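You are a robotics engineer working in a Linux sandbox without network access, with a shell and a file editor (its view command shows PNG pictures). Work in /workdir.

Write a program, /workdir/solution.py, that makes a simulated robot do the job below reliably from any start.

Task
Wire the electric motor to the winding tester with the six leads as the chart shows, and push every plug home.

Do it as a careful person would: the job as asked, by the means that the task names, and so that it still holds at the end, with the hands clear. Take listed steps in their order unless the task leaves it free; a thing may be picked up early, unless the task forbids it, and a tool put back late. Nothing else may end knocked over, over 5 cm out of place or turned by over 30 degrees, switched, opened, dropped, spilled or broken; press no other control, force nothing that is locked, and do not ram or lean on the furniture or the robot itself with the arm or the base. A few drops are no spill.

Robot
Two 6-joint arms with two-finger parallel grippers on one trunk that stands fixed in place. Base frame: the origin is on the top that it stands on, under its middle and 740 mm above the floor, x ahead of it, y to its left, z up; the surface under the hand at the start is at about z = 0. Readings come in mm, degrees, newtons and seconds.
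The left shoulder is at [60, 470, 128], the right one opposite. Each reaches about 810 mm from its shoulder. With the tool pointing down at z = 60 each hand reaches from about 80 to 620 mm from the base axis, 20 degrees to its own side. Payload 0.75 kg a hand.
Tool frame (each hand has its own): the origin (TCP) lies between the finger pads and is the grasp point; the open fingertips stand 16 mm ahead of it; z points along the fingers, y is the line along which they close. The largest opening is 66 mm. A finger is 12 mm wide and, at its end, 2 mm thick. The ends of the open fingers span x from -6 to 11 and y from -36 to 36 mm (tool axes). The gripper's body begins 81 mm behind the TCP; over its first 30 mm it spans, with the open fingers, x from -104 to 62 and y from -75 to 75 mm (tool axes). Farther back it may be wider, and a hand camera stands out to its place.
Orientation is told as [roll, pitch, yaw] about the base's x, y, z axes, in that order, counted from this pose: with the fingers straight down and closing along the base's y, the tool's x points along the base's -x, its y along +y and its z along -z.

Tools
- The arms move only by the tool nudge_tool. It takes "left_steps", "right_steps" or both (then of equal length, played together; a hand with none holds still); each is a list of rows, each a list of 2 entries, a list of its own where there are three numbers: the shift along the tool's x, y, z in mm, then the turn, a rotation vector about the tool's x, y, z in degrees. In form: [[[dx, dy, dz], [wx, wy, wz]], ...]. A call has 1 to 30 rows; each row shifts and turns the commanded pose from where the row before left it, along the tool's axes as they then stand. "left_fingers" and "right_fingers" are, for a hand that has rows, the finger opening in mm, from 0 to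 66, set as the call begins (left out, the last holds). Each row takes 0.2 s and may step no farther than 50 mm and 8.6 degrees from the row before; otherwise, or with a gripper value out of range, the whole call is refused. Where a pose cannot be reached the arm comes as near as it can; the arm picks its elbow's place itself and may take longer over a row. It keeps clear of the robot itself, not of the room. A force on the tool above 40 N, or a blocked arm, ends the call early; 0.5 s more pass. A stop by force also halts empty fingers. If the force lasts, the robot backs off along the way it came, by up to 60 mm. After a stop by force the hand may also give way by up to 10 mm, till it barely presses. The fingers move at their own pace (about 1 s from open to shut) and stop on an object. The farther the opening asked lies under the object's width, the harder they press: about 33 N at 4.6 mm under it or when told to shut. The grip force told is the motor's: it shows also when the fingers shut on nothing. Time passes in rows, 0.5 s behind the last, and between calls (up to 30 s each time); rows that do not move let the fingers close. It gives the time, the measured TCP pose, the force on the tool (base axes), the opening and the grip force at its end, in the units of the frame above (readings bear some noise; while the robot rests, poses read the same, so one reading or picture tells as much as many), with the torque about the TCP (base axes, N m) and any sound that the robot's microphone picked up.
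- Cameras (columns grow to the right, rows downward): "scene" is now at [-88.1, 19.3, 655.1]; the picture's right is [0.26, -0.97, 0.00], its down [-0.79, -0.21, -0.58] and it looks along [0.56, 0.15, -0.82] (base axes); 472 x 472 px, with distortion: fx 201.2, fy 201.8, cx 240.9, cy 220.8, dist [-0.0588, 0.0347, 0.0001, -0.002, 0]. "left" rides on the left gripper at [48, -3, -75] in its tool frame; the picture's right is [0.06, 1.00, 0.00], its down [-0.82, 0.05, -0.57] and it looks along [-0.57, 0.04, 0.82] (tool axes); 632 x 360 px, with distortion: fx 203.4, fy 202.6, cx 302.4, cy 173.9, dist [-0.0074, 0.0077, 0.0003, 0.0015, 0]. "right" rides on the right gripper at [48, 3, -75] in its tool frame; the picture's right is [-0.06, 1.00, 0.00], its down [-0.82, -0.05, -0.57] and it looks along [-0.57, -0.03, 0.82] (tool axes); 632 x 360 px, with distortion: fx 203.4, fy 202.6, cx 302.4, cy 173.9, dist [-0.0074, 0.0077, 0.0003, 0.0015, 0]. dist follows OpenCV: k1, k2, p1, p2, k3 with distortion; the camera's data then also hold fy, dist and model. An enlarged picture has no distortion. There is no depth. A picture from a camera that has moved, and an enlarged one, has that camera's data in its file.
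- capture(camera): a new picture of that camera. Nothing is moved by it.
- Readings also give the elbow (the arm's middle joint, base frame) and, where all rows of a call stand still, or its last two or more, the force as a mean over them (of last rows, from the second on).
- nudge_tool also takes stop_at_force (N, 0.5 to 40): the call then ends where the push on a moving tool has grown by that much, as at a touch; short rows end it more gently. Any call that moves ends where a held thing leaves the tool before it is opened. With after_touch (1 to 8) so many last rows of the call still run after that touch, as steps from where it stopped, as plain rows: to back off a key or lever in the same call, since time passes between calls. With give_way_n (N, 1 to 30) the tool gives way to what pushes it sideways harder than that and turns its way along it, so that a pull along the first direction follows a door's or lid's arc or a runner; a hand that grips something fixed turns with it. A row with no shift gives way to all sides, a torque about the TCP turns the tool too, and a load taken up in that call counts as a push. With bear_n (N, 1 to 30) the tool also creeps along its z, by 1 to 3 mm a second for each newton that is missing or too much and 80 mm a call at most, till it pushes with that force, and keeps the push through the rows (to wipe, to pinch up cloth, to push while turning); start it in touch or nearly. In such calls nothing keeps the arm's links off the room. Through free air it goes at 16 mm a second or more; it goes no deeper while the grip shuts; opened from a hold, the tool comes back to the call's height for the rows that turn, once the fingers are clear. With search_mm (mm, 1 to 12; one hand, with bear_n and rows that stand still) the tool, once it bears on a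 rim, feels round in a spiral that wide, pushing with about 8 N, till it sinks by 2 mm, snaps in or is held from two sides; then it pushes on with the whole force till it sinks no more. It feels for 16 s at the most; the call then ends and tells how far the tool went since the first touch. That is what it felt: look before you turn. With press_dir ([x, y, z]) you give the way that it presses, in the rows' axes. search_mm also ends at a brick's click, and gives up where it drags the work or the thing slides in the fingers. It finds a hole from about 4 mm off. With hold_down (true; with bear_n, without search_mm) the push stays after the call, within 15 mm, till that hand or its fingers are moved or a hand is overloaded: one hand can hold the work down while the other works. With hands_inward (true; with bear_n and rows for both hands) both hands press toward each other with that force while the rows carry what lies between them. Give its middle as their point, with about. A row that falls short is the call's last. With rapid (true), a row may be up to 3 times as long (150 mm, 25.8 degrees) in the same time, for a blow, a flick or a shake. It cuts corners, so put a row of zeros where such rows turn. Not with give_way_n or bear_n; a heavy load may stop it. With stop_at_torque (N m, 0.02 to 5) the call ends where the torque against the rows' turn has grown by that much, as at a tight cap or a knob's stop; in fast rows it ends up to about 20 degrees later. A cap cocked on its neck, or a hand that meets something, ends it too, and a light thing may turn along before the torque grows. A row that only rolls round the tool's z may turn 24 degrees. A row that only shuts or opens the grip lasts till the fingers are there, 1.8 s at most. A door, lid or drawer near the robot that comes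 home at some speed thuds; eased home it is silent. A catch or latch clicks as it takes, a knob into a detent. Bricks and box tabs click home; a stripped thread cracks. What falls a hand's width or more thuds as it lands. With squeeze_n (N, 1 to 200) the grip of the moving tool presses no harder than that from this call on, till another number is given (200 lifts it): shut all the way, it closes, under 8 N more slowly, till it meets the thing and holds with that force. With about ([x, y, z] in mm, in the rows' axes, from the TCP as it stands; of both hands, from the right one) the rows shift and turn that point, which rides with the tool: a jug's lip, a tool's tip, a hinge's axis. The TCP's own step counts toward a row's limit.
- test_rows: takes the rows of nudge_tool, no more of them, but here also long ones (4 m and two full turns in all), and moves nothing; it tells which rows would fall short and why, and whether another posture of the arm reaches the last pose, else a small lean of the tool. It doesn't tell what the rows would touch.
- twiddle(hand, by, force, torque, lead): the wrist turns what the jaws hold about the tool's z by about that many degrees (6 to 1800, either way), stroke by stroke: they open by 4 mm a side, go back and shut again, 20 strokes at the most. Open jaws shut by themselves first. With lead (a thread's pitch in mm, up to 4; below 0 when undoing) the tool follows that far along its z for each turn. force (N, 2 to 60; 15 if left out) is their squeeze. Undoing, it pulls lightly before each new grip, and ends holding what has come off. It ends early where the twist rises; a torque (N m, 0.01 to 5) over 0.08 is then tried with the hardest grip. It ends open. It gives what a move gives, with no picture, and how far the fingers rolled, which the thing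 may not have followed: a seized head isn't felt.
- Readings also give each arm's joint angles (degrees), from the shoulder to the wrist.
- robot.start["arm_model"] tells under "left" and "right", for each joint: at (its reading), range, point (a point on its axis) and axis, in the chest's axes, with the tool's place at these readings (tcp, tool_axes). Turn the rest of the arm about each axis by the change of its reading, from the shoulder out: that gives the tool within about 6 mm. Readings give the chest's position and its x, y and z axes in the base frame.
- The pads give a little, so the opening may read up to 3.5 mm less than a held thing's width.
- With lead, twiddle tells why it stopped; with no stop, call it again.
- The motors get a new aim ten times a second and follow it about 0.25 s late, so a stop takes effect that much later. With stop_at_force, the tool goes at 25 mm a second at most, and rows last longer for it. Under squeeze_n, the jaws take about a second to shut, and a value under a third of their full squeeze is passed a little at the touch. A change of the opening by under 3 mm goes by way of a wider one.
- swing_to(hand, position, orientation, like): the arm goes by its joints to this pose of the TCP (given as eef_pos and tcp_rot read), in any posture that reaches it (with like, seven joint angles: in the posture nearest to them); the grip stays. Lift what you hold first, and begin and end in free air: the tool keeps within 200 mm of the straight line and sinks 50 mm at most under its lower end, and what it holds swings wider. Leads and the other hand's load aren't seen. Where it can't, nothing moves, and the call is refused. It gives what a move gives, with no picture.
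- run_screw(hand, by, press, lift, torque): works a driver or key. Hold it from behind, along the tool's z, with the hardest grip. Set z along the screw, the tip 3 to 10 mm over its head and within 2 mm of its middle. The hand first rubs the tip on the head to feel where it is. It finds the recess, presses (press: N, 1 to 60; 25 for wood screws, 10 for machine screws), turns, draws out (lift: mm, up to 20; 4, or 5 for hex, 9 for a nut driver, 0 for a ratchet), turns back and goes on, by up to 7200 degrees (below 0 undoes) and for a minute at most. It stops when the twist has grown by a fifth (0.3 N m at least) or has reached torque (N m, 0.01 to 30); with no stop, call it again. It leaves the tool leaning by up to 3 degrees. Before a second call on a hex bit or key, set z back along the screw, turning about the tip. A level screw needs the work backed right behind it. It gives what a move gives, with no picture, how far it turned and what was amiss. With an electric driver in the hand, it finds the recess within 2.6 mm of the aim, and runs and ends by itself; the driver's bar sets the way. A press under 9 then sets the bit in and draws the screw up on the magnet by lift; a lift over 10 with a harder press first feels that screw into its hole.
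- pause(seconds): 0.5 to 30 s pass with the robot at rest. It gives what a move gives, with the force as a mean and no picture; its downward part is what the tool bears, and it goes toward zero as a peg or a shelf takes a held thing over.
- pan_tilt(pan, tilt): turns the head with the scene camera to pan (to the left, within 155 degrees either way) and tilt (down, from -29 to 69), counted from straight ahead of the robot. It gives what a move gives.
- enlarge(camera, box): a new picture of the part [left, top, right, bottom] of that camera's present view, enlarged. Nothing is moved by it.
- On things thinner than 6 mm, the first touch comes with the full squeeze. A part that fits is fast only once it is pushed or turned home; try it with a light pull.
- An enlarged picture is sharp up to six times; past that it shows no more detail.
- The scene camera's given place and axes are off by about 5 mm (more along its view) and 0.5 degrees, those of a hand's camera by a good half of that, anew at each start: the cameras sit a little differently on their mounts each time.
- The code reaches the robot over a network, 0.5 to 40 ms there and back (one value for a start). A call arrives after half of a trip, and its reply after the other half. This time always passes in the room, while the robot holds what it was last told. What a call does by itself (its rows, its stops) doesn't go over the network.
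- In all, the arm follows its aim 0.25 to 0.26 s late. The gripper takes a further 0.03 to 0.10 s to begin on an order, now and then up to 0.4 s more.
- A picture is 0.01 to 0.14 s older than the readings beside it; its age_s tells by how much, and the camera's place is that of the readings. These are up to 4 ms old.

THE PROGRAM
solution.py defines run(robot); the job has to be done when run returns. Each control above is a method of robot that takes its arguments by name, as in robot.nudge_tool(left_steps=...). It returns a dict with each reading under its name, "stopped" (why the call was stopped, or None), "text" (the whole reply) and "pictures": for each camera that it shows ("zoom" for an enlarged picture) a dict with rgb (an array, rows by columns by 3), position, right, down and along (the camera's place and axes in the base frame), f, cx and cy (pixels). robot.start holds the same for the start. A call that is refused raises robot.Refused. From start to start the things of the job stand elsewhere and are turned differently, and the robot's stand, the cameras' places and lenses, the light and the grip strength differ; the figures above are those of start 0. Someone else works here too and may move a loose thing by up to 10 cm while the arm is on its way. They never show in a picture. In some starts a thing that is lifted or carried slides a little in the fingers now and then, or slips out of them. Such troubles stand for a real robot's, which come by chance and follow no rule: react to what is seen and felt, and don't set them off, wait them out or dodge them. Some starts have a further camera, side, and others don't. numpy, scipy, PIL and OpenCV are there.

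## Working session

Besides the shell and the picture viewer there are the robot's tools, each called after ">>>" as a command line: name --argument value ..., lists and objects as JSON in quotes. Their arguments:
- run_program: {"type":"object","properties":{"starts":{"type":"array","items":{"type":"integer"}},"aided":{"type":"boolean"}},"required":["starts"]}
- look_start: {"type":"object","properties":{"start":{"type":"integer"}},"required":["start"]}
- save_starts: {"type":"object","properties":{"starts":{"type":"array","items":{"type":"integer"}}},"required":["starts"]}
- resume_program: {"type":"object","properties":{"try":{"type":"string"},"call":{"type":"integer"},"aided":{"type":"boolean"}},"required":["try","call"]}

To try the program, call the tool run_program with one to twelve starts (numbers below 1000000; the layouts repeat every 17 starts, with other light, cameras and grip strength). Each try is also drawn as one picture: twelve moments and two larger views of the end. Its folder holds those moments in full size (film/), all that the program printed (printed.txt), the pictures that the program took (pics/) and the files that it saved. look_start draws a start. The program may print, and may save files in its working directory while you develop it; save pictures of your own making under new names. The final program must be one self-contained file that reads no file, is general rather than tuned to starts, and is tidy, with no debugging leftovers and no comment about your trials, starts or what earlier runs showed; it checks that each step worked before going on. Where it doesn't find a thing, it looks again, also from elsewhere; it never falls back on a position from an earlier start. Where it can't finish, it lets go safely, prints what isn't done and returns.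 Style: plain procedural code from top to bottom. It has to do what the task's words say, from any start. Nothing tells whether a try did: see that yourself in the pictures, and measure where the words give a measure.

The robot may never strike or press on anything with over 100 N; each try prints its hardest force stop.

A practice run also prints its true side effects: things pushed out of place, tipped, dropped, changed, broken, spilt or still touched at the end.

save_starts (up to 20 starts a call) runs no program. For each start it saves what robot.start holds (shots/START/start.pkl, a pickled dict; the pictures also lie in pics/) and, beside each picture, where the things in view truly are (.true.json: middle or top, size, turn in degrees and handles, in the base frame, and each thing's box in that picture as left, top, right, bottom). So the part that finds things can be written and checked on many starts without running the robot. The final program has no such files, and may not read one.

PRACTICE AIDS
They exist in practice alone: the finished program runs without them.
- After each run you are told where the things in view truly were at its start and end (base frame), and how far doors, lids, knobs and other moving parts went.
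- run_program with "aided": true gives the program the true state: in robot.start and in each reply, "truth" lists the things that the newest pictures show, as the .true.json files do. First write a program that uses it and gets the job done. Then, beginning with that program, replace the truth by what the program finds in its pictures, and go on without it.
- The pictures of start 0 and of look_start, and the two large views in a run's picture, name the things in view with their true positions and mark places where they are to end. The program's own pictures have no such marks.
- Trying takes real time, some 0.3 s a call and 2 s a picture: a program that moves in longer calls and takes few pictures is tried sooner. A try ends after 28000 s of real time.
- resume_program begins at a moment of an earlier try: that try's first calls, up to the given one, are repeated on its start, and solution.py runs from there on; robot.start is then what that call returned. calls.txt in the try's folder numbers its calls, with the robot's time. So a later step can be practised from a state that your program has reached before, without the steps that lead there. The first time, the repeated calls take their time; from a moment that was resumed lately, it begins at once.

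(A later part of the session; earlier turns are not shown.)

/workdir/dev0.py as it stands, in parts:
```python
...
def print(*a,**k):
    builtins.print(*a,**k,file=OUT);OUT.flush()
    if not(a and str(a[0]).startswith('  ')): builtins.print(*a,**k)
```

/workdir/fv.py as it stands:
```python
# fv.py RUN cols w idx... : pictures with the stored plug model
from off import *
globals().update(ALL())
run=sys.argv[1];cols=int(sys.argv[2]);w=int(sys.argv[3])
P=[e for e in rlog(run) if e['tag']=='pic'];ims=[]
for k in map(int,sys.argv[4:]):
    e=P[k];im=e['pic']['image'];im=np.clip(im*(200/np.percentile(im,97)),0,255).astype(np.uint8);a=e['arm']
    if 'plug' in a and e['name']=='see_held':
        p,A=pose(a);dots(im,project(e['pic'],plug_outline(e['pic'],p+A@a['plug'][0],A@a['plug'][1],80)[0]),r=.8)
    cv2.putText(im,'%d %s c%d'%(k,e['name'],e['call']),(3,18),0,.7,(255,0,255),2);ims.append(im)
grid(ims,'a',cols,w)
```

>>> run_program --starts '[102,104,105,108,110,111,112,115,117,118,107,113]'

```text
start 102: the program ran to its end; ended at 749 s after 586 calls; force stops 0; side effects: none; picture: runs/049_start102/film.png
truly, at the start (base frame, mm): grey lead middle [173.0, 109.0, 2.0]; grey plug middle [213.0, 387.0, 6.0], turned 171.0 degrees; grey plug middle [134.0, -169.0, 6.0], turned 170.0 degrees; red lead middle [219.0, 118.0, 2.0]; red plug middle [248.0, 397.0, 6.0], turned 173.0 degrees; red plug middle [190.0, -162.0, 6.0], turned 173.0 degrees; brown lead middle [284.0, 126.0, 2.0]; brown plug middle [293.0, 407.0, 6.0], turned 177.0 degrees; brown plug middle [277.0, -155.0, 6.0], turned 177.0 degrees; blue lead middle [324.0, 240.0, 2.0]; blue plug middle [337.0, 521.0, 6.0], turned 177.0 degrees; blue plug middle [314.0, -41.0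, 6.0], turned 177.0 degrees; black lead middle [393.0, 23.0, 2.0]; black plug middle [358.0, 302.0, 6.0], turned -174.0 degrees; black plug middle [428.0, -256.0, 6.0], turned -174.0 degrees; yellow lead middle [438.0, 172.0, 3.0]
truly, at the end (base frame, mm): grey lead middle [407.0, 111.0, 104.0]; grey plug middle [485.0, 231.0, 159.0], turned -72.0 degrees; grey plug middle [411.0, -41.0, 45.0], turned -93.0 degrees; red lead middle [395.0, 192.0, 95.0]; red plug middle [532.0, 267.0, 159.0], turned -72.0 degrees; red plug middle [417.0, 70.0, 45.0], turned -94.0 degrees; brown lead middle [398.0, 150.0, 130.0]; brown plug middle [489.0, 307.0, 159.0], turned -28.0 degrees; brown plug middle [419.0, 107.0, 45.0], turned -94.0 degrees; blue lead middle [417.0, 121.0, 129.0]; blue plug middle [534.0, 304.0, 159.0], turned -27.0 degrees; blue plug middle [408.0, -77.0, 45.0], turned -95.0 degrees; black lead middle [400.0, 152.0, 77.0]; black plug middle [486.0, 269.0, 159.0], turned -32.0 degrees; black plug middle [415.0, 33.0, 45.0], turned -94.0 degrees; yellow lead middle [412.0, 127.0, 82.0]
lean 0.29 75
t black 1 35
t yellow 1 39
t blue 1 37
t brown 1 39
t red 1 40
t grey 1 42
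m yellow 1 79
m grey 1 36
m red 1 37
m black 1 36
m blue 1 36
m brown 1 34
All six leads are plugged home at both ends.

start 104: the program ran to its end; ended at 679 s after 554 calls; force stops 0; side effects: none; picture: runs/049_start104/film.png
truly, at the start (base frame, mm): grey lead middle [193.0, 131.0, 2.0]; grey plug middle [179.0, 412.0, 6.0], turned -178.0 degrees; grey plug middle [208.0, -149.0, 6.0], turned -178.0 degrees; red lead middle [239.0, 149.0, 2.0]; red plug middle [239.0, 430.0, 6.0], turned 179.0 degrees; red plug middle [240.0, -132.0, 6.0], turned 179.0 degrees; brown lead middle [284.0, 59.0, 2.0]; brown plug middle [286.0, 340.0, 6.0], turned 178.0 degrees; brown plug middle [283.0, -222.0, 6.0], turned 178.0 degrees; blue lead middle [317.0, 197.0, 2.0]; blue plug middle [322.0, 478.0, 6.0], turned 178.0 degrees; blue plug middle [314.0, -84.0, 6.0], turned 178.0 degrees; black lead middle [331.0, 75.0, 2.0]; black plug middle [344.0, 356.0, 6.0], turned 176.0 degrees; black plug middle [318.0, -206.0, 6.0], turned 176.0 degrees; yellow lead middle [433.0, 171.0, 3.0]
truly, at the end (base frame, mm): grey lead middle [381.0, 132.0, 100.0]; grey plug middle [458.0, 234.0, 159.0], turned -68.0 degrees; grey plug middle [418.0, -32.0, 45.0], turned -93.0 degrees; red lead middle [380.0, 198.0, 86.0]; red plug middle [502.0, 274.0, 159.0], turned -69.0 degrees; red plug middle [422.0, 79.0, 45.0], turned -92.0 degrees; brown lead middle [376.0, 151.0, 137.0]; brown plug middle [455.0, 310.0, 159.0], turned -70.0 degrees; brown plug middle [423.0, 116.0, 45.0], turned -93.0 degrees; blue lead middle [396.0, 128.0, 120.0]; blue plug middle [501.0, 312.0, 159.0], turned -24.0 degrees; blue plug middle [417.0, -69.0, 45.0],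 turned -93.0 degrees; black lead middle [369.0, 158.0, 82.0]; black plug middle [456.0, 272.0, 159.0], turned -26.0 degrees; black plug middle [421.0, 42.0, 45.0], turned -93.0 degrees; yellow lead middle [391.0, 138.0, 83.0]
lean 0.32 75
t yellow 1 38
t black 1 37
t blue 1 38
t brown 1 37
t red 1 37
t grey 1 38
m yellow 1 50
m grey 1 41
m red 1 37
m black 1 37
m blue 1 36
m brown 1 36
All six leads are plugged home at both ends.

start 105: the program ran to its end; ended at 582 s after 514 calls; force stops 0; side effects: none; picture: runs/049_start105/film.png
truly, at the start (base frame, mm): grey lead middle [190.0, -38.0, 2.0]; grey plug middle [183.0, 243.0, 6.0], turned -180.0 degrees; grey plug middle [197.0, -319.0, 6.0], turned -180.0 degrees; red lead middle [223.0, 66.0, 2.0]; red plug middle [195.0, 346.0, 6.0], turned -175.0 degrees; red plug middle [251.0, -213.0, 6.0], turned -176.0 degrees; brown lead middle [288.0, 12.0, 2.0]; brown plug middle [289.0, 293.0, 6.0], turned 179.0 degrees; brown plug middle [289.0, -269.0, 6.0], turned 179.0 degrees; blue lead middle [328.0, 132.0, 2.0]; blue plug middle [354.0, 412.0, 6.0], turned 174.0 degrees; blue plug middle [303.0, -148.0, 6.0], turned 174.0 degrees; black lead middle [354.0, -38.0, 2.0]; black plug middle [352.0, 243.0, 6.0], turned 179.0 degrees; black plug middle [358.0, -319.0, 6.0], turned 179.0 degrees; yellow lead middle [409.0, -60.0, 2.0]
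truly, at the end (base frame, mm): grey lead middle [405.0, -8.0, 108.0]; grey plug middle [494.0, 103.0, 159.0], turned -70.0 degrees; grey plug middle [439.0, -161.0, 45.0], turned -91.0 degrees; red lead middle [421.0, 87.0, 95.0]; red plug middle [540.0, 142.0, 159.0], turned -70.0 degrees; red plug middle [442.0, -50.0, 45.0], turned -91.0 degrees; brown lead middle [453.0, 32.0, 164.0]; brown plug middle [494.0, 179.0, 159.0], turned -114.0 degrees; brown plug middle [442.0, -13.0, 45.0], turned -93.0 degrees; blue lead middle [426.0, -1.0, 121.0]; blue plug middle [539.0, 180.0, 159.0], turned -26.0 degrees; blue plug middle [439.0, -198.0, 45.0], turned -92.0 degrees; black lead middle [394.0, 21.0, 87.0]; black plug middle [494.0, 141.0, 159.0], turned 21.0 degrees; black plug middle [441.0, -87.0, 45.0], turned -92.0 degrees; yellow lead middle [421.0, 6.0, 84.0]
lean 0.16 23
t yellow 1 39
t black 1 36
t blue 1 35
t brown 1 37
t red 1 39
t grey 1 69
m yellow 1 36
m grey 1 38
m red 1 36
m black 1 38
m blue 1 35
m brown 1 36
All six leads are plugged home at both ends.

start 108: the program ran to its end; ended at 601 s after 526 calls; force stops 0; side effects: none; picture: runs/049_start108/film.png
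truly, at the start (base frame, mm): grey lead middle [165.0, -97.0, 3.0]; grey plug middle [136.0, 181.0, 6.0], turned -177.0 degrees; grey plug middle [206.0, -374.0, 6.0], turned -175.0 degrees; red lead middle [169.0, 21.0, 4.0]; red plug middle [132.0, 297.0, 6.0], turned -175.0 degrees; red plug middle [196.0, -254.0, 6.0], turned -121.0 degrees; brown lead middle [179.0, 6.0, 3.0]; brown plug middle [227.0, 282.0, 6.0], turned 169.0 degrees; brown plug middle [131.0, -269.0, 6.0], turned 171.0 degrees; blue lead middle [271.0, 75.0, 4.0]; blue plug middle [270.0, 355.0, 6.0], turned 180.0 degrees; blue plug middle [279.0, -205.0, 6.0], turned -172.0 degrees; black lead middle [274.0, -13.0, 2.0]; black plug middle [289.0, 267.0, 6.0], turned 178.0 degrees; black plug middle [261.0, -293.0, 6.0], turned 179.0 degrees; yellow lead middle [317.0, -16.0, 2.0]
truly, at the end (base frame, mm): grey lead middle [332.0, 22.0, 97.0]; grey plug middle [427.0, 134.0, 159.0], turned 109.0 degrees; grey plug middle [366.0, -126.0, 45.0], turned -90.0 degrees; red lead middle [340.0, 110.0, 99.0]; red plug middle [473.0, 172.0, 159.0], turned -71.0 degrees; red plug middle [365.0, -15.0, 45.0], turned -92.0 degrees; brown lead middle [414.0, 100.0, 161.0]; brown plug middle [428.0, 209.0, 159.0], turned -70.0 degrees; brown plug middle [364.0, 22.0, 45.0], turned 90.0 degrees; blue lead middle [360.0, 33.0, 112.0]; blue plug middle [473.0, 209.0, 159.0], turned -24.0 degrees; blue plug middle [366.0, -162.0, 45.0], turned -91.0 degrees; black lead middle [319.0, 64.0, 97.0]; black plug middle [427.0, 172.0, 159.0], turned 20.0 degrees; black plug middle [366.0, -52.0, 45.0], turned -90.0 degrees; yellow lead middle [354.0, 35.0, 85.0]
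lean 0.20 23
t yellow 1 39
t blue 1 39
t black 1 37
t grey 1 46
t red 1 40
t brown 1 38
m yellow 1 36
m grey 1 51
m red 1 35
m black 1 48
m blue 1 35
m brown 1 37
All six leads are plugged home at both ends.

start 110: the program ran to its end; ended at 657 s after 539 calls; force stops 0; side effects: none; picture: runs/049_start110/film.png
truly, at the start (base frame, mm): grey lead middle [174.0, -64.0, 2.0]; grey plug middle [109.0, 209.0, 6.0], turned -168.0 degrees; grey plug middle [239.0, -337.0, 6.0], turned -168.0 degrees; red lead middle [244.0, 78.0, 3.0]; red plug middle [245.0, 358.0, 6.0], turned 178.0 degrees; red plug middle [224.0, -201.0, 6.0], turned 174.0 degrees; brown lead middle [231.0, -21.0, 2.0]; brown plug middle [175.0, 252.0, 6.0], turned -173.0 degrees; brown plug middle [286.0, -295.0, 6.0], turned -173.0 degrees; blue lead middle [312.0, 94.0, 2.0]; blue plug middle [316.0, 375.0, 6.0], turned 178.0 degrees; blue plug middle [309.0, -187.0, 6.0], turned 178.0 degrees; black lead middle [353.0, 48.0, 2.0]; black plug middle [350.0, 329.0, 6.0], turned 179.0 degrees; black plug middle [356.0, -233.0, 6.0], turned 179.0 degrees; yellow lead middle [429.0, 51.0, 2.0]
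truly, at the end (base frame, mm): grey lead middle [408.0, -2.0, 111.0]; grey plug middle [482.0, 128.0, 159.0], turned -73.0 degrees; grey plug middle [440.0, -154.0, 45.0], turned -87.0 degrees; red lead middle [415.0, 85.0, 116.0]; red plug middle [532.0, 160.0, 159.0], turned -77.0 degrees; red plug middle [433.0, -43.0, 45.0], turned -88.0 degrees; brown lead middle [444.0, 44.0, 183.0]; brown plug middle [491.0, 203.0, 159.0], turned -77.0 degrees; brown plug middle [432.0, -6.0, 45.0], turned -88.0 degrees; blue lead middle [424.0, 10.0, 127.0]; blue plug middle [536.0, 198.0, 159.0], turned -32.0 degrees; blue plug middle [440.0, -190.0, 45.0], turned -88.0 degrees; black lead middle [379.0, 46.0, 93.0]; black plug middle [487.0, 166.0, 159.0], turned -32.0 degrees; black plug middle [436.0, -80.0, 45.0], turned -88.0 degrees; yellow lead middle [411.0, 19.0, 84.0]
lean 0.04 71
t yellow 1 39
t black 1 38
t blue 1 40
t brown 1 39
t grey 1 41
t red 1 37
m yellow 1 34
m grey 1 36
m red 1 37
m black 1 36
m blue 1 35
m brown 1 34
All six leads are plugged home at both ends.

start 111: the program ran to its end; ended at 638 s after 522 calls; force stops 0; side effects: none; picture: runs/049_start111/film.png
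truly, at the start (base frame, mm): grey lead middle [180.0, 28.0, 2.0]; grey plug middle [125.0, 303.0, 6.0], turned -170.0 degrees; grey plug middle [236.0, -247.0, 6.0], turned -170.0 degrees; red lead middle [253.0, 154.0, 3.0]; red plug middle [272.0, 433.0, 6.0], turned 177.0 degrees; red plug middle [219.0, -122.0, 6.0], turned 178.0 degrees; brown lead middle [245.0, -2.0, 2.0]; brown plug middle [202.0, 272.0, 6.0], turned -177.0 degrees; brown plug middle [290.0, -278.0, 6.0], turned -175.0 degrees; blue lead middle [302.0, 139.0, 2.0]; blue plug middle [303.0, 420.0, 6.0], turned 179.0 degrees; blue plug middle [302.0, -142.0, 6.0], turned 179.0 degrees; black lead middle [392.0, 44.0, 3.0]; black plug middle [354.0, 320.0, 6.0], turned -172.0 degrees; black plug middle [437.0, -229.0, 6.0], turned -168.0 degrees; yellow lead middle [415.0, 133.0, 3.0]
truly, at the end (base frame, mm): grey lead middle [377.0, 46.0, 111.0]; grey plug middle [469.0, 160.0, 159.0], turned -68.0 degrees; grey plug middle [422.0, -101.0, 45.0], turned -89.0 degrees; red lead middle [387.0, 109.0, 127.0]; red plug middle [514.0, 199.0, 159.0], turned -65.0 degrees; red plug middle [419.0, 10.0, 45.0], turned -89.0 degrees; brown lead middle [371.0, 91.0, 156.0]; brown plug middle [468.0, 236.0, 159.0], turned -24.0 degrees; brown plug middle [419.0, 47.0, 45.0], turned -90.0 degrees; blue lead middle [397.0, 55.0, 122.0]; blue plug middle [513.0, 236.0, 159.0], turned -24.0 degrees; blue plug middle [422.0, -137.0, 45.0], turned -90.0 degrees; black lead middle [374.0, 91.0, 79.0]; black plug middle [468.0, 198.0, 159.0], turned -40.0 degrees; black plug middle [420.0, -27.0, 45.0], turned -89.0 degrees; yellow lead middle [390.0, 73.0, 83.0]
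lean 0.27 75
t black 1 38
t yellow 1 36
t blue 1 33
t brown 1 35
t grey 1 33
t red 1 39
m yellow 1 37
m grey 1 37
m red 1 36
m black 1 37
m blue 1 33
m brown 1 36
All six leads are plugged home at both ends.

start 112: the program ran to its end; ended at 705 s after 573 calls; force stops 0; side effects: none; picture: runs/049_start112/film.png
truly, at the start (base frame, mm): grey lead middle [210.0, 33.0, 2.0]; grey plug middle [198.0, 314.0, 6.0], turned -178.0 degrees; grey plug middle [223.0, -248.0, 6.0], turned -178.0 degrees; red lead middle [176.0, -2.0, 3.0]; red plug middle [246.0, 268.0, 6.0], turned 170.0 degrees; red plug middle [149.0, -277.0, 6.0], turned -178.0 degrees; brown lead middle [270.0, 8.0, 2.0]; brown plug middle [285.0, 289.0, 6.0], turned 176.0 degrees; brown plug middle [257.0, -272.0, 6.0], turned 176.0 degrees; blue lead middle [311.0, 76.0, 2.0]; blue plug middle [319.0, 356.0, 6.0], turned 179.0 degrees; blue plug middle [291.0, -204.0, 6.0], turned 173.0 degrees; black lead middle [334.0, -34.0, 2.0]; black plug middle [336.0, 245.0, 6.0], turned -174.0 degrees; black plug middle [315.0, -313.0, 6.0], turned 176.0 degrees; yellow lead middle [464.0, 143.0, 2.0]
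truly, at the end (base frame, mm): grey lead middle [397.0, -19.0, 109.0]; grey plug middle [486.0, 136.0, 159.0], turned -74.0 degrees; grey plug middle [443.0, -140.0, 45.0], turned -85.0 degrees; red lead middle [420.0, 108.0, 111.0]; red plug middle [535.0, 171.0, 159.0], turned -73.0 degrees; red plug middle [437.0, -29.0, 45.0], turned -87.0 degrees; brown lead middle [476.0, 71.0, 175.0]; brown plug middle [492.0, 211.0, 159.0], turned -73.0 degrees; brown plug middle [434.0, 8.0, 45.0], turned -87.0 degrees; blue lead middle [429.0, 24.0, 120.0]; blue plug middle [537.0, 208.0, 159.0], turned -29.0 degrees; blue plug middle [446.0, -176.0, 45.0], turned -88.0 degrees; black lead middle [384.0, 55.0, 90.0]; black plug middle [489.0, 174.0, 159.0], turned -29.0 degrees; black plug middle [438.0, -66.0, 45.0], turned -87.0 degrees; yellow lead middle [416.0, 31.0, 84.0]
lean 0.09 76
t yellow 1 38
t black 1 41
t blue 1 39
t brown 1 42
t grey 1 37
t red 1 37
m yellow 1 53
m grey 1 48
m red 1 36
m black 1 33
m blue 1 36
m brown 1 40
All six leads are plugged home at both ends.

start 115: the program ran to its end; ended at 748 s after 596 calls; force stops 0; side effects: none; picture: runs/049_start115/film.png
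truly, at the start (base frame, mm): grey lead middle [198.0, 2.0, 3.0]; grey plug middle [150.0, 267.0, 6.0], turned 173.0 degrees; grey plug middle [238.0, -262.0, 6.0], turned 163.0 degrees; red lead middle [196.0, 73.0, 2.0]; red plug middle [203.0, 354.0, 6.0], turned 178.0 degrees; red plug middle [189.0, -207.0, 6.0], turned 178.0 degrees; brown lead middle [280.0, 69.0, 2.0]; brown plug middle [282.0, 350.0, 6.0], turned 178.0 degrees; brown plug middle [279.0, -212.0, 6.0], turned 178.0 degrees; blue lead middle [316.0, 135.0, 2.0]; blue plug middle [311.0, 415.0, 6.0], turned -180.0 degrees; blue plug middle [322.0, -146.0, 6.0], turned -180.0 degrees; black lead middle [363.0, 4.0, 2.0]; black plug middle [405.0, 282.0, 6.0], turned 170.0 degrees; black plug middle [322.0, -274.0, 6.0], turned 170.0 degrees; yellow lead middle [443.0, 189.0, 2.0]
truly, at the end (base frame, mm): grey lead middle [406.0, 70.0, 92.0]; grey plug middle [490.0, 183.0, 159.0], turned -71.0 degrees; grey plug middle [420.0, -78.0, 45.0], turned -100.0 degrees; red lead middle [402.0, 159.0, 93.0]; red plug middle [536.0, 221.0, 159.0], turned -71.0 degrees; red plug middle [438.0, 31.0, 45.0], turned -99.0 degrees; brown lead middle [386.0, 120.0, 119.0]; brown plug middle [490.0, 259.0, 159.0], turned -70.0 degrees; brown plug middle [444.0, 68.0, 45.0], turned -100.0 degrees; blue lead middle [415.0, 86.0, 106.0]; blue plug middle [535.0, 259.0, 159.0], turned -26.0 degrees; blue plug middle [414.0, -114.0, 45.0], turned -101.0 degrees; black lead middle [383.0, 115.0, 88.0]; black plug middle [490.0, 221.0, 159.0], turned -29.0 degrees; black plug middle [431.0, -5.0, 45.0], turned -100.0 degrees; yellow lead middle [429.0, 93.0, 82.0]
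lean 0.20 72
t yellow 1 34
t blue 1 50
t black 1 38
t brown 1 39
t grey 1 36
t red 1 36
m yellow 1 49
m grey 1 32
m red 1 34
m black 1 35
m blue 1 33
m brown 1 35
m grey 0 18
m grey 0 16
Not plugged home: grey at the motor

start 117: the program ran to its end; ended at 744 s after 570 calls; force stops 0; side effects: none; picture: runs/049_start117/film.png
truly, at the start (base frame, mm): grey lead middle [111.0, -11.0, 2.0]; grey plug middle [149.0, 268.0, 6.0], turned 171.0 degrees; grey plug middle [72.0, -289.0, 6.0], turned 171.0 degrees; red lead middle [199.0, 97.0, 2.0]; red plug middle [197.0, 378.0, 6.0], turned 179.0 degrees; red plug middle [201.0, -184.0, 6.0], turned 179.0 degrees; brown lead middle [238.0, 62.0, 2.0]; brown plug middle [239.0, 343.0, 6.0], turned 179.0 degrees; brown plug middle [239.0, -219.0, 6.0], turned 179.0 degrees; blue lead middle [267.0, 125.0, 2.0]; blue plug middle [267.0, 406.0, 6.0], turned 179.0 degrees; blue plug middle [269.0, -156.0, 6.0], turned 179.0 degrees; black lead middle [297.0, 28.0, 2.0]; black plug middle [297.0, 309.0, 6.0], turned 179.0 degrees; black plug middle [298.0, -253.0, 6.0], turned 179.0 degrees; yellow lead middle [366.0, 91.0, 2.0]
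truly, at the end (base frame, mm): grey lead middle [332.0, 21.0, 91.0]; grey plug middle [407.0, 164.0, 159.0], turned 20.0 degrees; grey plug middle [372.0, -110.0, 45.0], turned -94.0 degrees; red lead middle [344.0, 127.0, 105.0]; red plug middle [452.0, 204.0, 159.0], turned -70.0 degrees; red plug middle [379.0, 1.0, 45.0], turned -94.0 degrees; brown lead middle [356.0, 82.0, 154.0]; brown plug middle [404.0, 240.0, 159.0], turned -113.0 degrees; brown plug middle [382.0, 38.0, 45.0], turned -95.0 degrees; blue lead middle [352.0, 56.0, 134.0]; blue plug middle [450.0, 242.0, 159.0], turned -24.0 degrees; blue plug middle [369.0, -146.0, 45.0], turned -94.0 degrees; black lead middle [316.0, 84.0, 83.0]; black plug middle [406.0, 202.0, 159.0], turned -24.0 degrees; black plug middle [376.0, -36.0, 45.0], turned -95.0 degrees; yellow lead middle [365.0, 88.0, 110.0]
lean 0.12 66
t black 1 37
t blue 1 39
t brown 1 39
t red 1 38
t yellow 1 38
t grey 1 45
m yellow 1 57
m grey 1 38
m red 1 36
m black 1 37
m blue 1 49
m brown 1 34
All six leads are plugged home at both ends.

start 118: the program ran to its end; ended at 772 s after 636 calls; force stops 0; side effects: none; picture: runs/049_start118/film.png
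truly, at the start (base frame, mm): grey lead middle [118.0, 76.0, 2.0]; grey plug middle [107.0, 357.0, 6.0], turned -179.0 degrees; grey plug middle [129.0, -204.0, 6.0], turned -179.0 degrees; red lead middle [88.0, -19.0, 2.0]; red plug middle [68.0, 261.0, 6.0], turned -177.0 degrees; red plug middle [110.0, -299.0, 6.0], turned -177.0 degrees; brown lead middle [166.0, 47.0, 2.0]; brown plug middle [175.0, 328.0, 6.0], turned 177.0 degrees; brown plug middle [159.0, -234.0, 6.0], turned 177.0 degrees; blue lead middle [233.0, 107.0, 2.0]; blue plug middle [248.0, 387.0, 6.0], turned 174.0 degrees; blue plug middle [223.0, -173.0, 6.0], turned 176.0 degrees; black lead middle [287.0, 13.0, 2.0]; black plug middle [265.0, 292.0, 6.0], turned 177.0 degrees; black plug middle [325.0, -265.0, 6.0], turned -173.0 degrees; yellow lead middle [327.0, 150.0, 3.0]
truly, at the end (base frame, mm): grey lead middle [303.0, -1.0, 110.0]; grey plug middle [384.0, 125.0, 159.0], turned -67.0 degrees; grey plug middle [317.0, -144.0, 45.0], turned -94.0 degrees; red lead middle [309.0, 90.0, 110.0]; red plug middle [427.0, 166.0, 159.0], turned -67.0 degrees; red plug middle [325.0, -34.0, 45.0], turned -95.0 degrees; brown lead middle [287.0, 59.0, 174.0]; brown plug middle [379.0, 201.0, 159.0], turned -22.0 degrees; brown plug middle [328.0, 3.0, 45.0], turned -95.0 degrees; blue lead middle [305.0, 22.0, 119.0]; blue plug middle [424.0, 203.0, 159.0], turned -21.0 degrees; blue plug middle [313.0, -181.0, 45.0], turned -96.0 degrees; black lead middle [274.0, 60.0, 82.0]; black plug middle [381.0, 163.0, 159.0], turned -21.0 degrees; black plug middle [323.0, -71.0, 45.0], turned -96.0 degrees; yellow lead middle [314.0, 21.0, 89.0]
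lean 0.17 119
t black 1 56
t yellow 1 41
t blue 1 37
t brown 1 37
t grey 1 36
t red 1 36
m yellow 1 47
m grey 1 39
m red 1 51
m black 1 43
m blue 1 35
m brown 1 39
All six leads are plugged home at both ends.

start 107: the program ran to its end; ended at 694 s after 550 calls; force stops 0; side effects: none; picture: runs/049_start107/film.png
truly, at the start (base frame, mm): red lead middle [247.0, 121.0, 2.0]; red plug middle [231.0, 401.0, 6.0], turned -178.0 degrees; red plug middle [264.0, -160.0, 6.0], turned -178.0 degrees; brown lead middle [283.0, 38.0, 2.0]; brown plug middle [279.0, 319.0, 6.0], turned 180.0 degrees; brown plug middle [288.0, -243.0, 6.0], turned 180.0 degrees; blue lead middle [320.0, 79.0, 2.0]; blue plug middle [319.0, 360.0, 6.0], turned 179.0 degrees; blue plug middle [323.0, -202.0, 6.0], turned 179.0 degrees; black lead middle [336.0, -6.0, 2.0]; black plug middle [342.0, 275.0, 6.0], turned 178.0 degrees; black plug middle [330.0, -287.0, 6.0], turned 178.0 degrees; yellow lead middle [420.0, 75.0, 2.0]; yellow plug middle [458.0, 352.0, 6.0], turned 164.0 degrees; yellow plug middle [387.0, -203.0, 6.0], turned 172.0 degrees; winding tester middle [472.0, -78.0, 55.0], turned -93.0 degrees
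truly, at the end (base frame, mm): grey lead middle [387.0, 17.0, 107.0]; grey plug middle [480.0, 133.0, 159.0], turned -81.0 degrees; red lead middle [392.0, 103.0, 113.0]; red plug middle [532.0, 164.0, 159.0], turned -63.0 degrees; red plug middle [406.0, -19.0, 45.0], turned -93.0 degrees; brown lead middle [431.0, 54.0, 160.0]; brown plug middle [492.0, 208.0, 159.0], turned -79.0 degrees; brown plug middle [408.0, 18.0, 45.0], turned -93.0 degrees; blue lead middle [405.0, 28.0, 127.0]; blue plug middle [537.0, 201.0, 159.0], turned -34.0 degrees; blue plug middle [400.0, -167.0, 45.0], turned -94.0 degrees; black lead middle [382.0, 64.0, 78.0]; black plug middle [486.0, 171.0, 159.0], turned -33.0 degrees; black plug middle [404.0, -56.0, 45.0], turned -94.0 degrees; yellow lead middle [432.0, 31.0, 96.0]; yellow plug middle [526.0, 126.0, 159.0], turned -35.0 degrees
lean 0.12 71
t black 1 37
t blue 1 37
t brown 1 37
t red 1 38
t yellow 1 34
t grey 1 48
m yellow 1 37
m grey 1 50
m red 1 37
m black 1 34
m blue 1 34
m brown 1 34
All six leads are plugged home at both ends.

start 113: the program ran to its end; ended at 577 s after 491 calls; force stops 0; side effects: none; picture: runs/049_start113/film.png
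truly, at the start (base frame, mm): grey lead middle [208.0, -96.0, 2.0]; grey plug middle [209.0, 185.0, 6.0], turned 179.0 degrees; grey plug middle [208.0, -377.0, 6.0], turned 178.0 degrees; red lead middle [228.0, 42.0, 2.0]; red plug middle [216.0, 322.0, 6.0], turned -179.0 degrees; red plug middle [240.0, -239.0, 6.0], turned -180.0 degrees; brown lead middle [266.0, -60.0, 4.0]; brown plug middle [315.0, 214.0, 6.0], turned 167.0 degrees; brown plug middle [243.0, -338.0, 6.0], turned 174.0 degrees; blue lead middle [272.0, 29.0, 3.0]; blue plug middle [280.0, 307.0, 6.0], turned 169.0 degrees; blue plug middle [276.0, -250.0, 6.0], turned -108.0 degrees; black lead middle [330.0, -8.0, 2.0]; black plug middle [328.0, 273.0, 6.0], turned -177.0 degrees; black plug middle [317.0, -289.0, 6.0], turned 175.0 degrees; yellow lead middle [364.0, 100.0, 2.0]
truly, at the end (base frame, mm): grey lead middle [391.0, 17.0, 97.0]; grey plug middle [468.0, 128.0, 159.0], turned -72.0 degrees; grey plug middle [421.0, -151.0, 45.0], turned -91.0 degrees; red lead middle [389.0, 84.0, 86.0]; red plug middle [514.0, 166.0, 159.0], turned -72.0 degrees; red plug middle [422.0, -40.0, 45.0], turned -90.0 degrees; brown lead middle [399.0, 36.0, 139.0]; brown plug middle [469.0, 204.0, 159.0], turned -26.0 degrees; brown plug middle [421.0, -3.0, 45.0], turned -92.0 degrees; blue lead middle [409.0, 12.0, 124.0]; blue plug middle [514.0, 203.0, 159.0], turned -67.0 degrees; blue plug middle [421.0, -188.0, 45.0], turned -92.0 degrees; black lead middle [377.0, 52.0, 82.0]; black plug middle [468.0, 166.0, 159.0], turned -25.0 degrees; black plug middle [421.0, -77.0, 45.0], turned -92.0 degrees; yellow lead middle [398.0, 24.0, 84.0]
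lean 0.33 23
t yellow 1 37
t black 1 38
t blue 1 33
t brown 1 33
t red 1 37
t grey 1 40
m yellow 1 35
m grey 1 52
m red 1 35
m black 1 33
m blue 1 39
m brown 1 34
All six leads are plugged home at both ends.
```

```bash
cd /workdir; grep -n "m brown 1" runs/049_start115/out.txt; awk '/^m brown 1/{f=1} f' runs/049_start115/out.txt | cut -c1-110 | head -75; grep -B3 -A3 "^m grey 1" runs/049_start115/out.txt
```

```text
556:m brown 1 35
m brown 1 35
      [pic 111 call 536]
   face 0.98 of 0.71 [0.29 0.45 0.58] [ 0.06 -0.07 -0.04]
   gap 0.51 [-0.   0.  -0.5]
   gap 0.46 [-0.5 -1.  -1. ]
   gap 0.49 [ 0. -0.  1.]
   gap 0.45 [-0.   0.  -0.5]
   gap 0.32 [0. 1. 0.]
   gap 0.48 [-0.5 -0.5 -0.5]
      [pic 112 call 539]
   face 0.93 of 0.36 [-0.29 -0.44  0.22] [-0.14 -0.03 -0.05]
   gap 0.27 [ 1.   0.5 -1.5]
   gap 0.06 [-1.  -0.5  2. ]
   gap 0.41 [-1.  -1.   1.5]
   gap 0.55 [-0.  -0.  -0.5]
   gap 0.52 [-0.  -1.   0.5]
   gap 0.58 [-1.  -0.5  2.5]
      [pic 113 call 541]
   face 0.75 of 0.38 [0.25 0.17 0.1 ] [0.01 0.11 0.06]
   gap 0.10 [-0.5 -1.  -2. ]
      [pic 114 call 543]
   face 0.94 of 0.41 [-0.25  0.22 -0.27] [-0.01 -0.06 -0.03]
   gap 0.06 [-1.  -0.5 -2. ]
      [pic 115 call 545]
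   face 0.76 of 0.36 [ 0.   -0.2   0.13] [-0.02  0.09  0.06]
   gap 0.11 [-0.5 -1.  -2. ]
   snap m_grey_547 at call 547
   == motor grey 13
      [pic 116 call 549]
   candidate 0.27 [108.5 374.5   6. ] 222.0
      [pic 117 call 550]
   on table 0.14 0.29 [113.   379.88  10.18] -144 -8
   on table 0.14 0.23 [118.12 383.03  10.17] 32 12
      [pic 118 call 552]
   candidate 0.22 [ 55.5 570.5   6. ] 0.0
      [pic 119 call 553]
   on table 0.19 0.52 [ 36.32 568.13   9.98] -6 14
   on table 0.19 0.54 [ 35.2  568.05  10.17] 176 -11
      [pic 120 call 555]
   candidate 0.22 [379.5  63.5   6. ] 234.0
      [pic 121 call 556]
   on table 0.23 0.33 [381.12  59.55  10.28] -121 -18
   on table 0.22 0.31 [374.71  49.42   5.99] 53 0
      [pic 122 call 558]
   candidate 0.26 [ 17.5 375.5   6. ] 318.0
      [pic 123 call 559]
   on table 0.14 0.33 [ 17.31 380.26  10.22] -43 13
   on table 0.12 0.33 [  8.99 388.6   10.12] 136 -13
      [pic 124 call 561]
      [pic 125 call 563]
   candidate 0.36 [44.5 16.5  6. ] 306.0
      [pic 126 call 564]
   on table 0.11 0.17 [36.94 29.52 10.25] -49 11
   on table 0.11 0.19 [37.96 28.51 10.15] 130 -13
   candidate 0.20 [ 47.5 -11.5   6. ] 270.0
      [pic 127 call 565]
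   on table 0.09 0.14 [47.64 -7.88 10.04] -84 14
   on table 0.08 0.14 [48.45  2.61 10.25] 92 -11
m grey 0 18
      [pic 128 call 568]
   face 0.98 of 0.71 [-0.77  0.01 -0.19] [-0.04  0.02 -0.01]
   gap 0.50 [ 0.  -0.  -0.5]
   gap 0.46 [-0.5 -1.  -1. ]
   gap 0.49 [-0.5 -1.  -0. ]
   gap 0.46 [ 0.  -0.  -0.5]
   gap 0.34 [-0.5  1.   0. ]
   gap 0.49 [0.5 1.  0.5]
      [pic 129 call 571]
   face 0.84 of 0.43 [ 0.52  0.17 -0.05] [ 0.07 -0.13 -0.11]
   gap 0.27 [ 1.   0.5 -2. ]
   gap 0.41 [-1.  -1.   1.5]
   gap 0.55 [ 0.   0.  -0.5]
   gap 0.52 [-0. -1.  1.]
   gap 0.58 [-1.  -0.5  2.5]
   snap m_grey_573 at call 573
      [pic 86 call 396]
   face 0.99 of 0.75 [-0.16  0.21  0.02] [ 0.01  0.02 -0.03]
   gap 0.50 [-0.5  0.   1.5]
m grey 1 32
   snap m_red_396 at call 396
   == motor red 9
      [pic 87 call 398]
```

```bash
cd /workdir && awk '/snap survey/{f=1} /snap freed/{f=0} f' runs/049_start118/out.txt | grep -v "candidate\|on table\|pic " | cut -c1-150; echo; awk '/== motor yellow/{f=1} /^m yellow/{f=0} f' runs/049_start102/out.txt | grep -v "roll" | awk '/^   push/{n++; if(n%4==1||/snap/)print; next}{n=0;print}' | cut -c1-110 | head -70
```

```text
   snap survey at call 23
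   lean [ 0.46 -1.8 ] [404.71 161.92 147.22] 5.316481286548509
   seen {'brown': array([174., 328.]), 'red': array([ 67., 261.]), 'black': array([263., 293.]), 'yellow': array([369., 426.]), 'blue': array([246., 3
   lean [ 0.46 -1.8 ] [404.71 161.92 147.22] 5.316481286548509
   grasp 57.0 (18, np.int64(-31), 0)
    right hand: stopped in row 3 (right hand): the force on the tool changed by as much as was asked; the commanded pose now lies on the row's line, a
   closed 0.0 [ 1.46  5.68 10.7 ] [-1.7 -3.   1.7] yellow
   face 1.00 of 0.95 [0.09 0.55 0.13] [-0.08  0.05  0.1 ]
   lean [ 0.51 -1.71] [404.8  162.47 147.35] 5.414359681441866
   grasp 57.0 (8, np.int64(-31), 0)
   closed 5.8 [ 0.84 -0.09  4.59] [-1.6 -3.1  0.7] yellow
   shaft 45 8.0 [2.7  0.68 0.63]
   raise 12 [ 0.13 -3.01  6.62] [  0.1   4.  -13.8] 8.0
   raise 16.5 [ 0.46 -3.87  8.2 ] [ -1.    5.1 -18.9] 8.0
   raise 21 [ 0.97 -4.33  9.47] [ -2.7   3.6 -21.2] 8.0
   raise 12 [ 1.67 -5.9  13.83] [ -5.1   4.6 -13.9] 8.0
   raise 16.5 [ 1.47 -6.66 15.6 ] [ -1.5   1.2 -20.1] 8.0
   draw [253.41 -71.99   0.  ] [-3.8 -3.9  0.9] 5.8
   draw [225.23 -57.27   0.  ] [-0.2 -6.5 -0.3] 5.8
   draw [199.81 -38.17   0.  ] [-1.7 -5.1 -0.5] 5.8
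   draw [186.54 -53.14   0.  ] [ 1.7  5.4 -0.5] 5.8
   draw [173.27 -68.1    0.  ] [ 1.8  6.1 -1.2] 5.8
   draw [160.   -83.06   0.  ] [ 2.   5.4 -1.4] 5.8
   draw [ 160.   -108.06    0.  ] [ 0.7  4.7 -1. ] 5.8
   draw [ 160.   -133.06    0.  ] [ 1.2  4.7 -0.8] 5.8
   draw [ 160.   -158.06    0.  ] [ 0.3  4.7 -0.8] 5.6
   draw [ 160.   -183.06    0.  ] [ 1.3  4.1 -0.7] 5.6
   draw [ 160.   -208.06    0.  ] [1.3 4.3 0.1] 5.6
   draw [ 160.   -233.06    0.  ] [ 0.7  4.9 -1.8] 5.6
   draw [ 160.   -258.06    0.  ] [ 0.5  4.3 -2.3] 5.6
   draw [ 160.   -283.06    0.  ] [ 2.2  3.7 -1.7] 5.6
   draw [ 160.   -308.06    0.  ] [ 2.2  3.7 -1.5] 5.6
   lowered [ 2.13  4.28 -6.83] [-0.3  6.9  6.6]
   face 1.00 of 0.89 [-0.47  3.57 -1.62] [-1.82 -0.63 -1.52]
   lean [-0.14  0.1 ] [404.33 166.03 145.72] 3.900640138300716

   == motor yellow 6
      [pic 72 call 319]
   candidate 0.38 [438.5 383.5   6. ] 54.0
      [pic 73 call 320]
   on table 0.33 0.98 [436.59 381.84   9.1 ] 55 -1
   on table 0.30 0.60 [434.09 377.8    5.9 ] -125 0
   grasp 57.0 (28, 0, 24)
      [pic 74 call 322]
   on table 0.33 1.00 [437.81 382.69   6.28] 55 1
   closed 5.4 [-0.36 -0.22  2.84] [ 0.2 -1.2  5.8] yellow
    left hand: stopped in row 8 (left hand): the held thing left the tool; the commanded pose is now the measu
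   == motor yellow 7
      [pic 75 call 333]
   candidate 0.37 [441.5 394.5   6. ] 48.0
      [pic 76 call 334]
   on table 0.39 0.97 [442.48 395.35   5.75] 45 -1
   on table 0.31 0.61 [438.24 391.1    5.83] -135 1
   grasp 57.0 (28, np.int64(17), 0)
      [pic 77 call 337]
   on table 0.30 1.00 [443.05 395.72   6.25] 46 0
   closed 5.4 [-0.57 -0.76  1.7 ] [-4.2 -0.4  1.2] yellow
    left hand: stopped in row 7 (left hand): the held thing left the tool; the commanded pose is now the measu
   == motor yellow 8
      [pic 78 call 347]
   candidate 0.36 [430.5 404.5   6. ] 48.0
      [pic 79 call 348]
   on table 0.35 0.98 [429.79 405.19   9.57] 51 -5
   on table 0.33 0.59 [427.   401.78   6.11] -129 4
   grasp 33.0 (28, -15, -10)
      [pic 80 call 350]
   on table 0.51 0.98 [429.86 404.79   7.85] 50 -6
   closed 10.8 [ 0.76  0.22 -0.93] [-1.1  0.8  3.6] yellow
      [pic 81 call 355]
   held 0.97 [-24.04  -0.3   24.87] [-52.35   0.29  23.31] [-24.02   0.    26.02]
    left hand: stopped in row 1 (left hand): the held thing left the tool; the commanded pose is now the measu
      [pic 82 call 360]
   face 0.99 of 0.94 [-0.1   0.29 -0.33] [ 0.06 -0.04  0.04]
   == motor yellow 9
      [pic 83 call 362]
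   candidate 0.37 [421.5 411.5   6. ] 48.0
      [pic 84 call 363]
   on table 0.34 0.98 [420.01 410.66   9.64] 50 -5
   on table 0.31 0.56 [417.17 407.42   6.04] -130 4
   grasp 33.0 (28, -15, 0)
      [pic 85 call 365]
   on table 0.46 0.93 [420.58 409.76   7.81] 50 -6
   closed 11.2 [ 0.75 -0.43  1.6 ] [-1.3  0.9  1.7] yellow
      [pic 86 call 373]
   held 0.98 [-23.03   0.47  28.66] [-50.85   1.45  26.38] [-23.68   0.    28.42]
      [pic 87 call 376]
   held 0.97 [-23.14   0.2   28.61] [-50.93   1.    26.23] [-23.03   0.47  28.66]
   socket 0.66 [ 0.4  0.6 -0. ]
   push 0.0 [-0.45 -0.3  -4.02] [-0.22  0.09  0.  ] -1.597319347462617 
   push 0.0 [-0.02  0.16  3.99] [-1.09 -0.13  0.  ] -1.7776256141249658 
   push 2.0 [ 0.24 -0.12 10.81] [-1.05  0.09  0.  ] -4.48495465218991 
   push 10.7 [ 0.25 -0.6  15.54] [-1.33  1.24  0.01] -10.686043304466978 
   push 9.2 [ 0.14 -0.5  17.09] [-1.48  1.46  0.01] -16.810220450038337 snap
      [pic 88 call 396]
   face 0.99 of 0.84 [ 0.11 -0.22  0.27] [-0.04  0.04  0.03]
   gap 0.51 [ 1.   0.5 -1. ]
```

```bash
cd /workdir && python fv.py 049_start115 3 632 86 112 113 114 115 119; cat > t7.py <<'E'
import re,glob,numpy as np
S=[]
for f in sorted(glob.glob('runs/04[679]_*/out.txt')):
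    for l in open(f):
        if l.startswith('   gap'): S.append(float(l.split()[1]))
S=np.array(S);print(len(S),np.histogram(S,[0,.1,.13,.16,.2,.25,.3,.4,1])[0])
E
python t7.py
```

```text
912 [  2   2   2   4  10  43 108 741]
```

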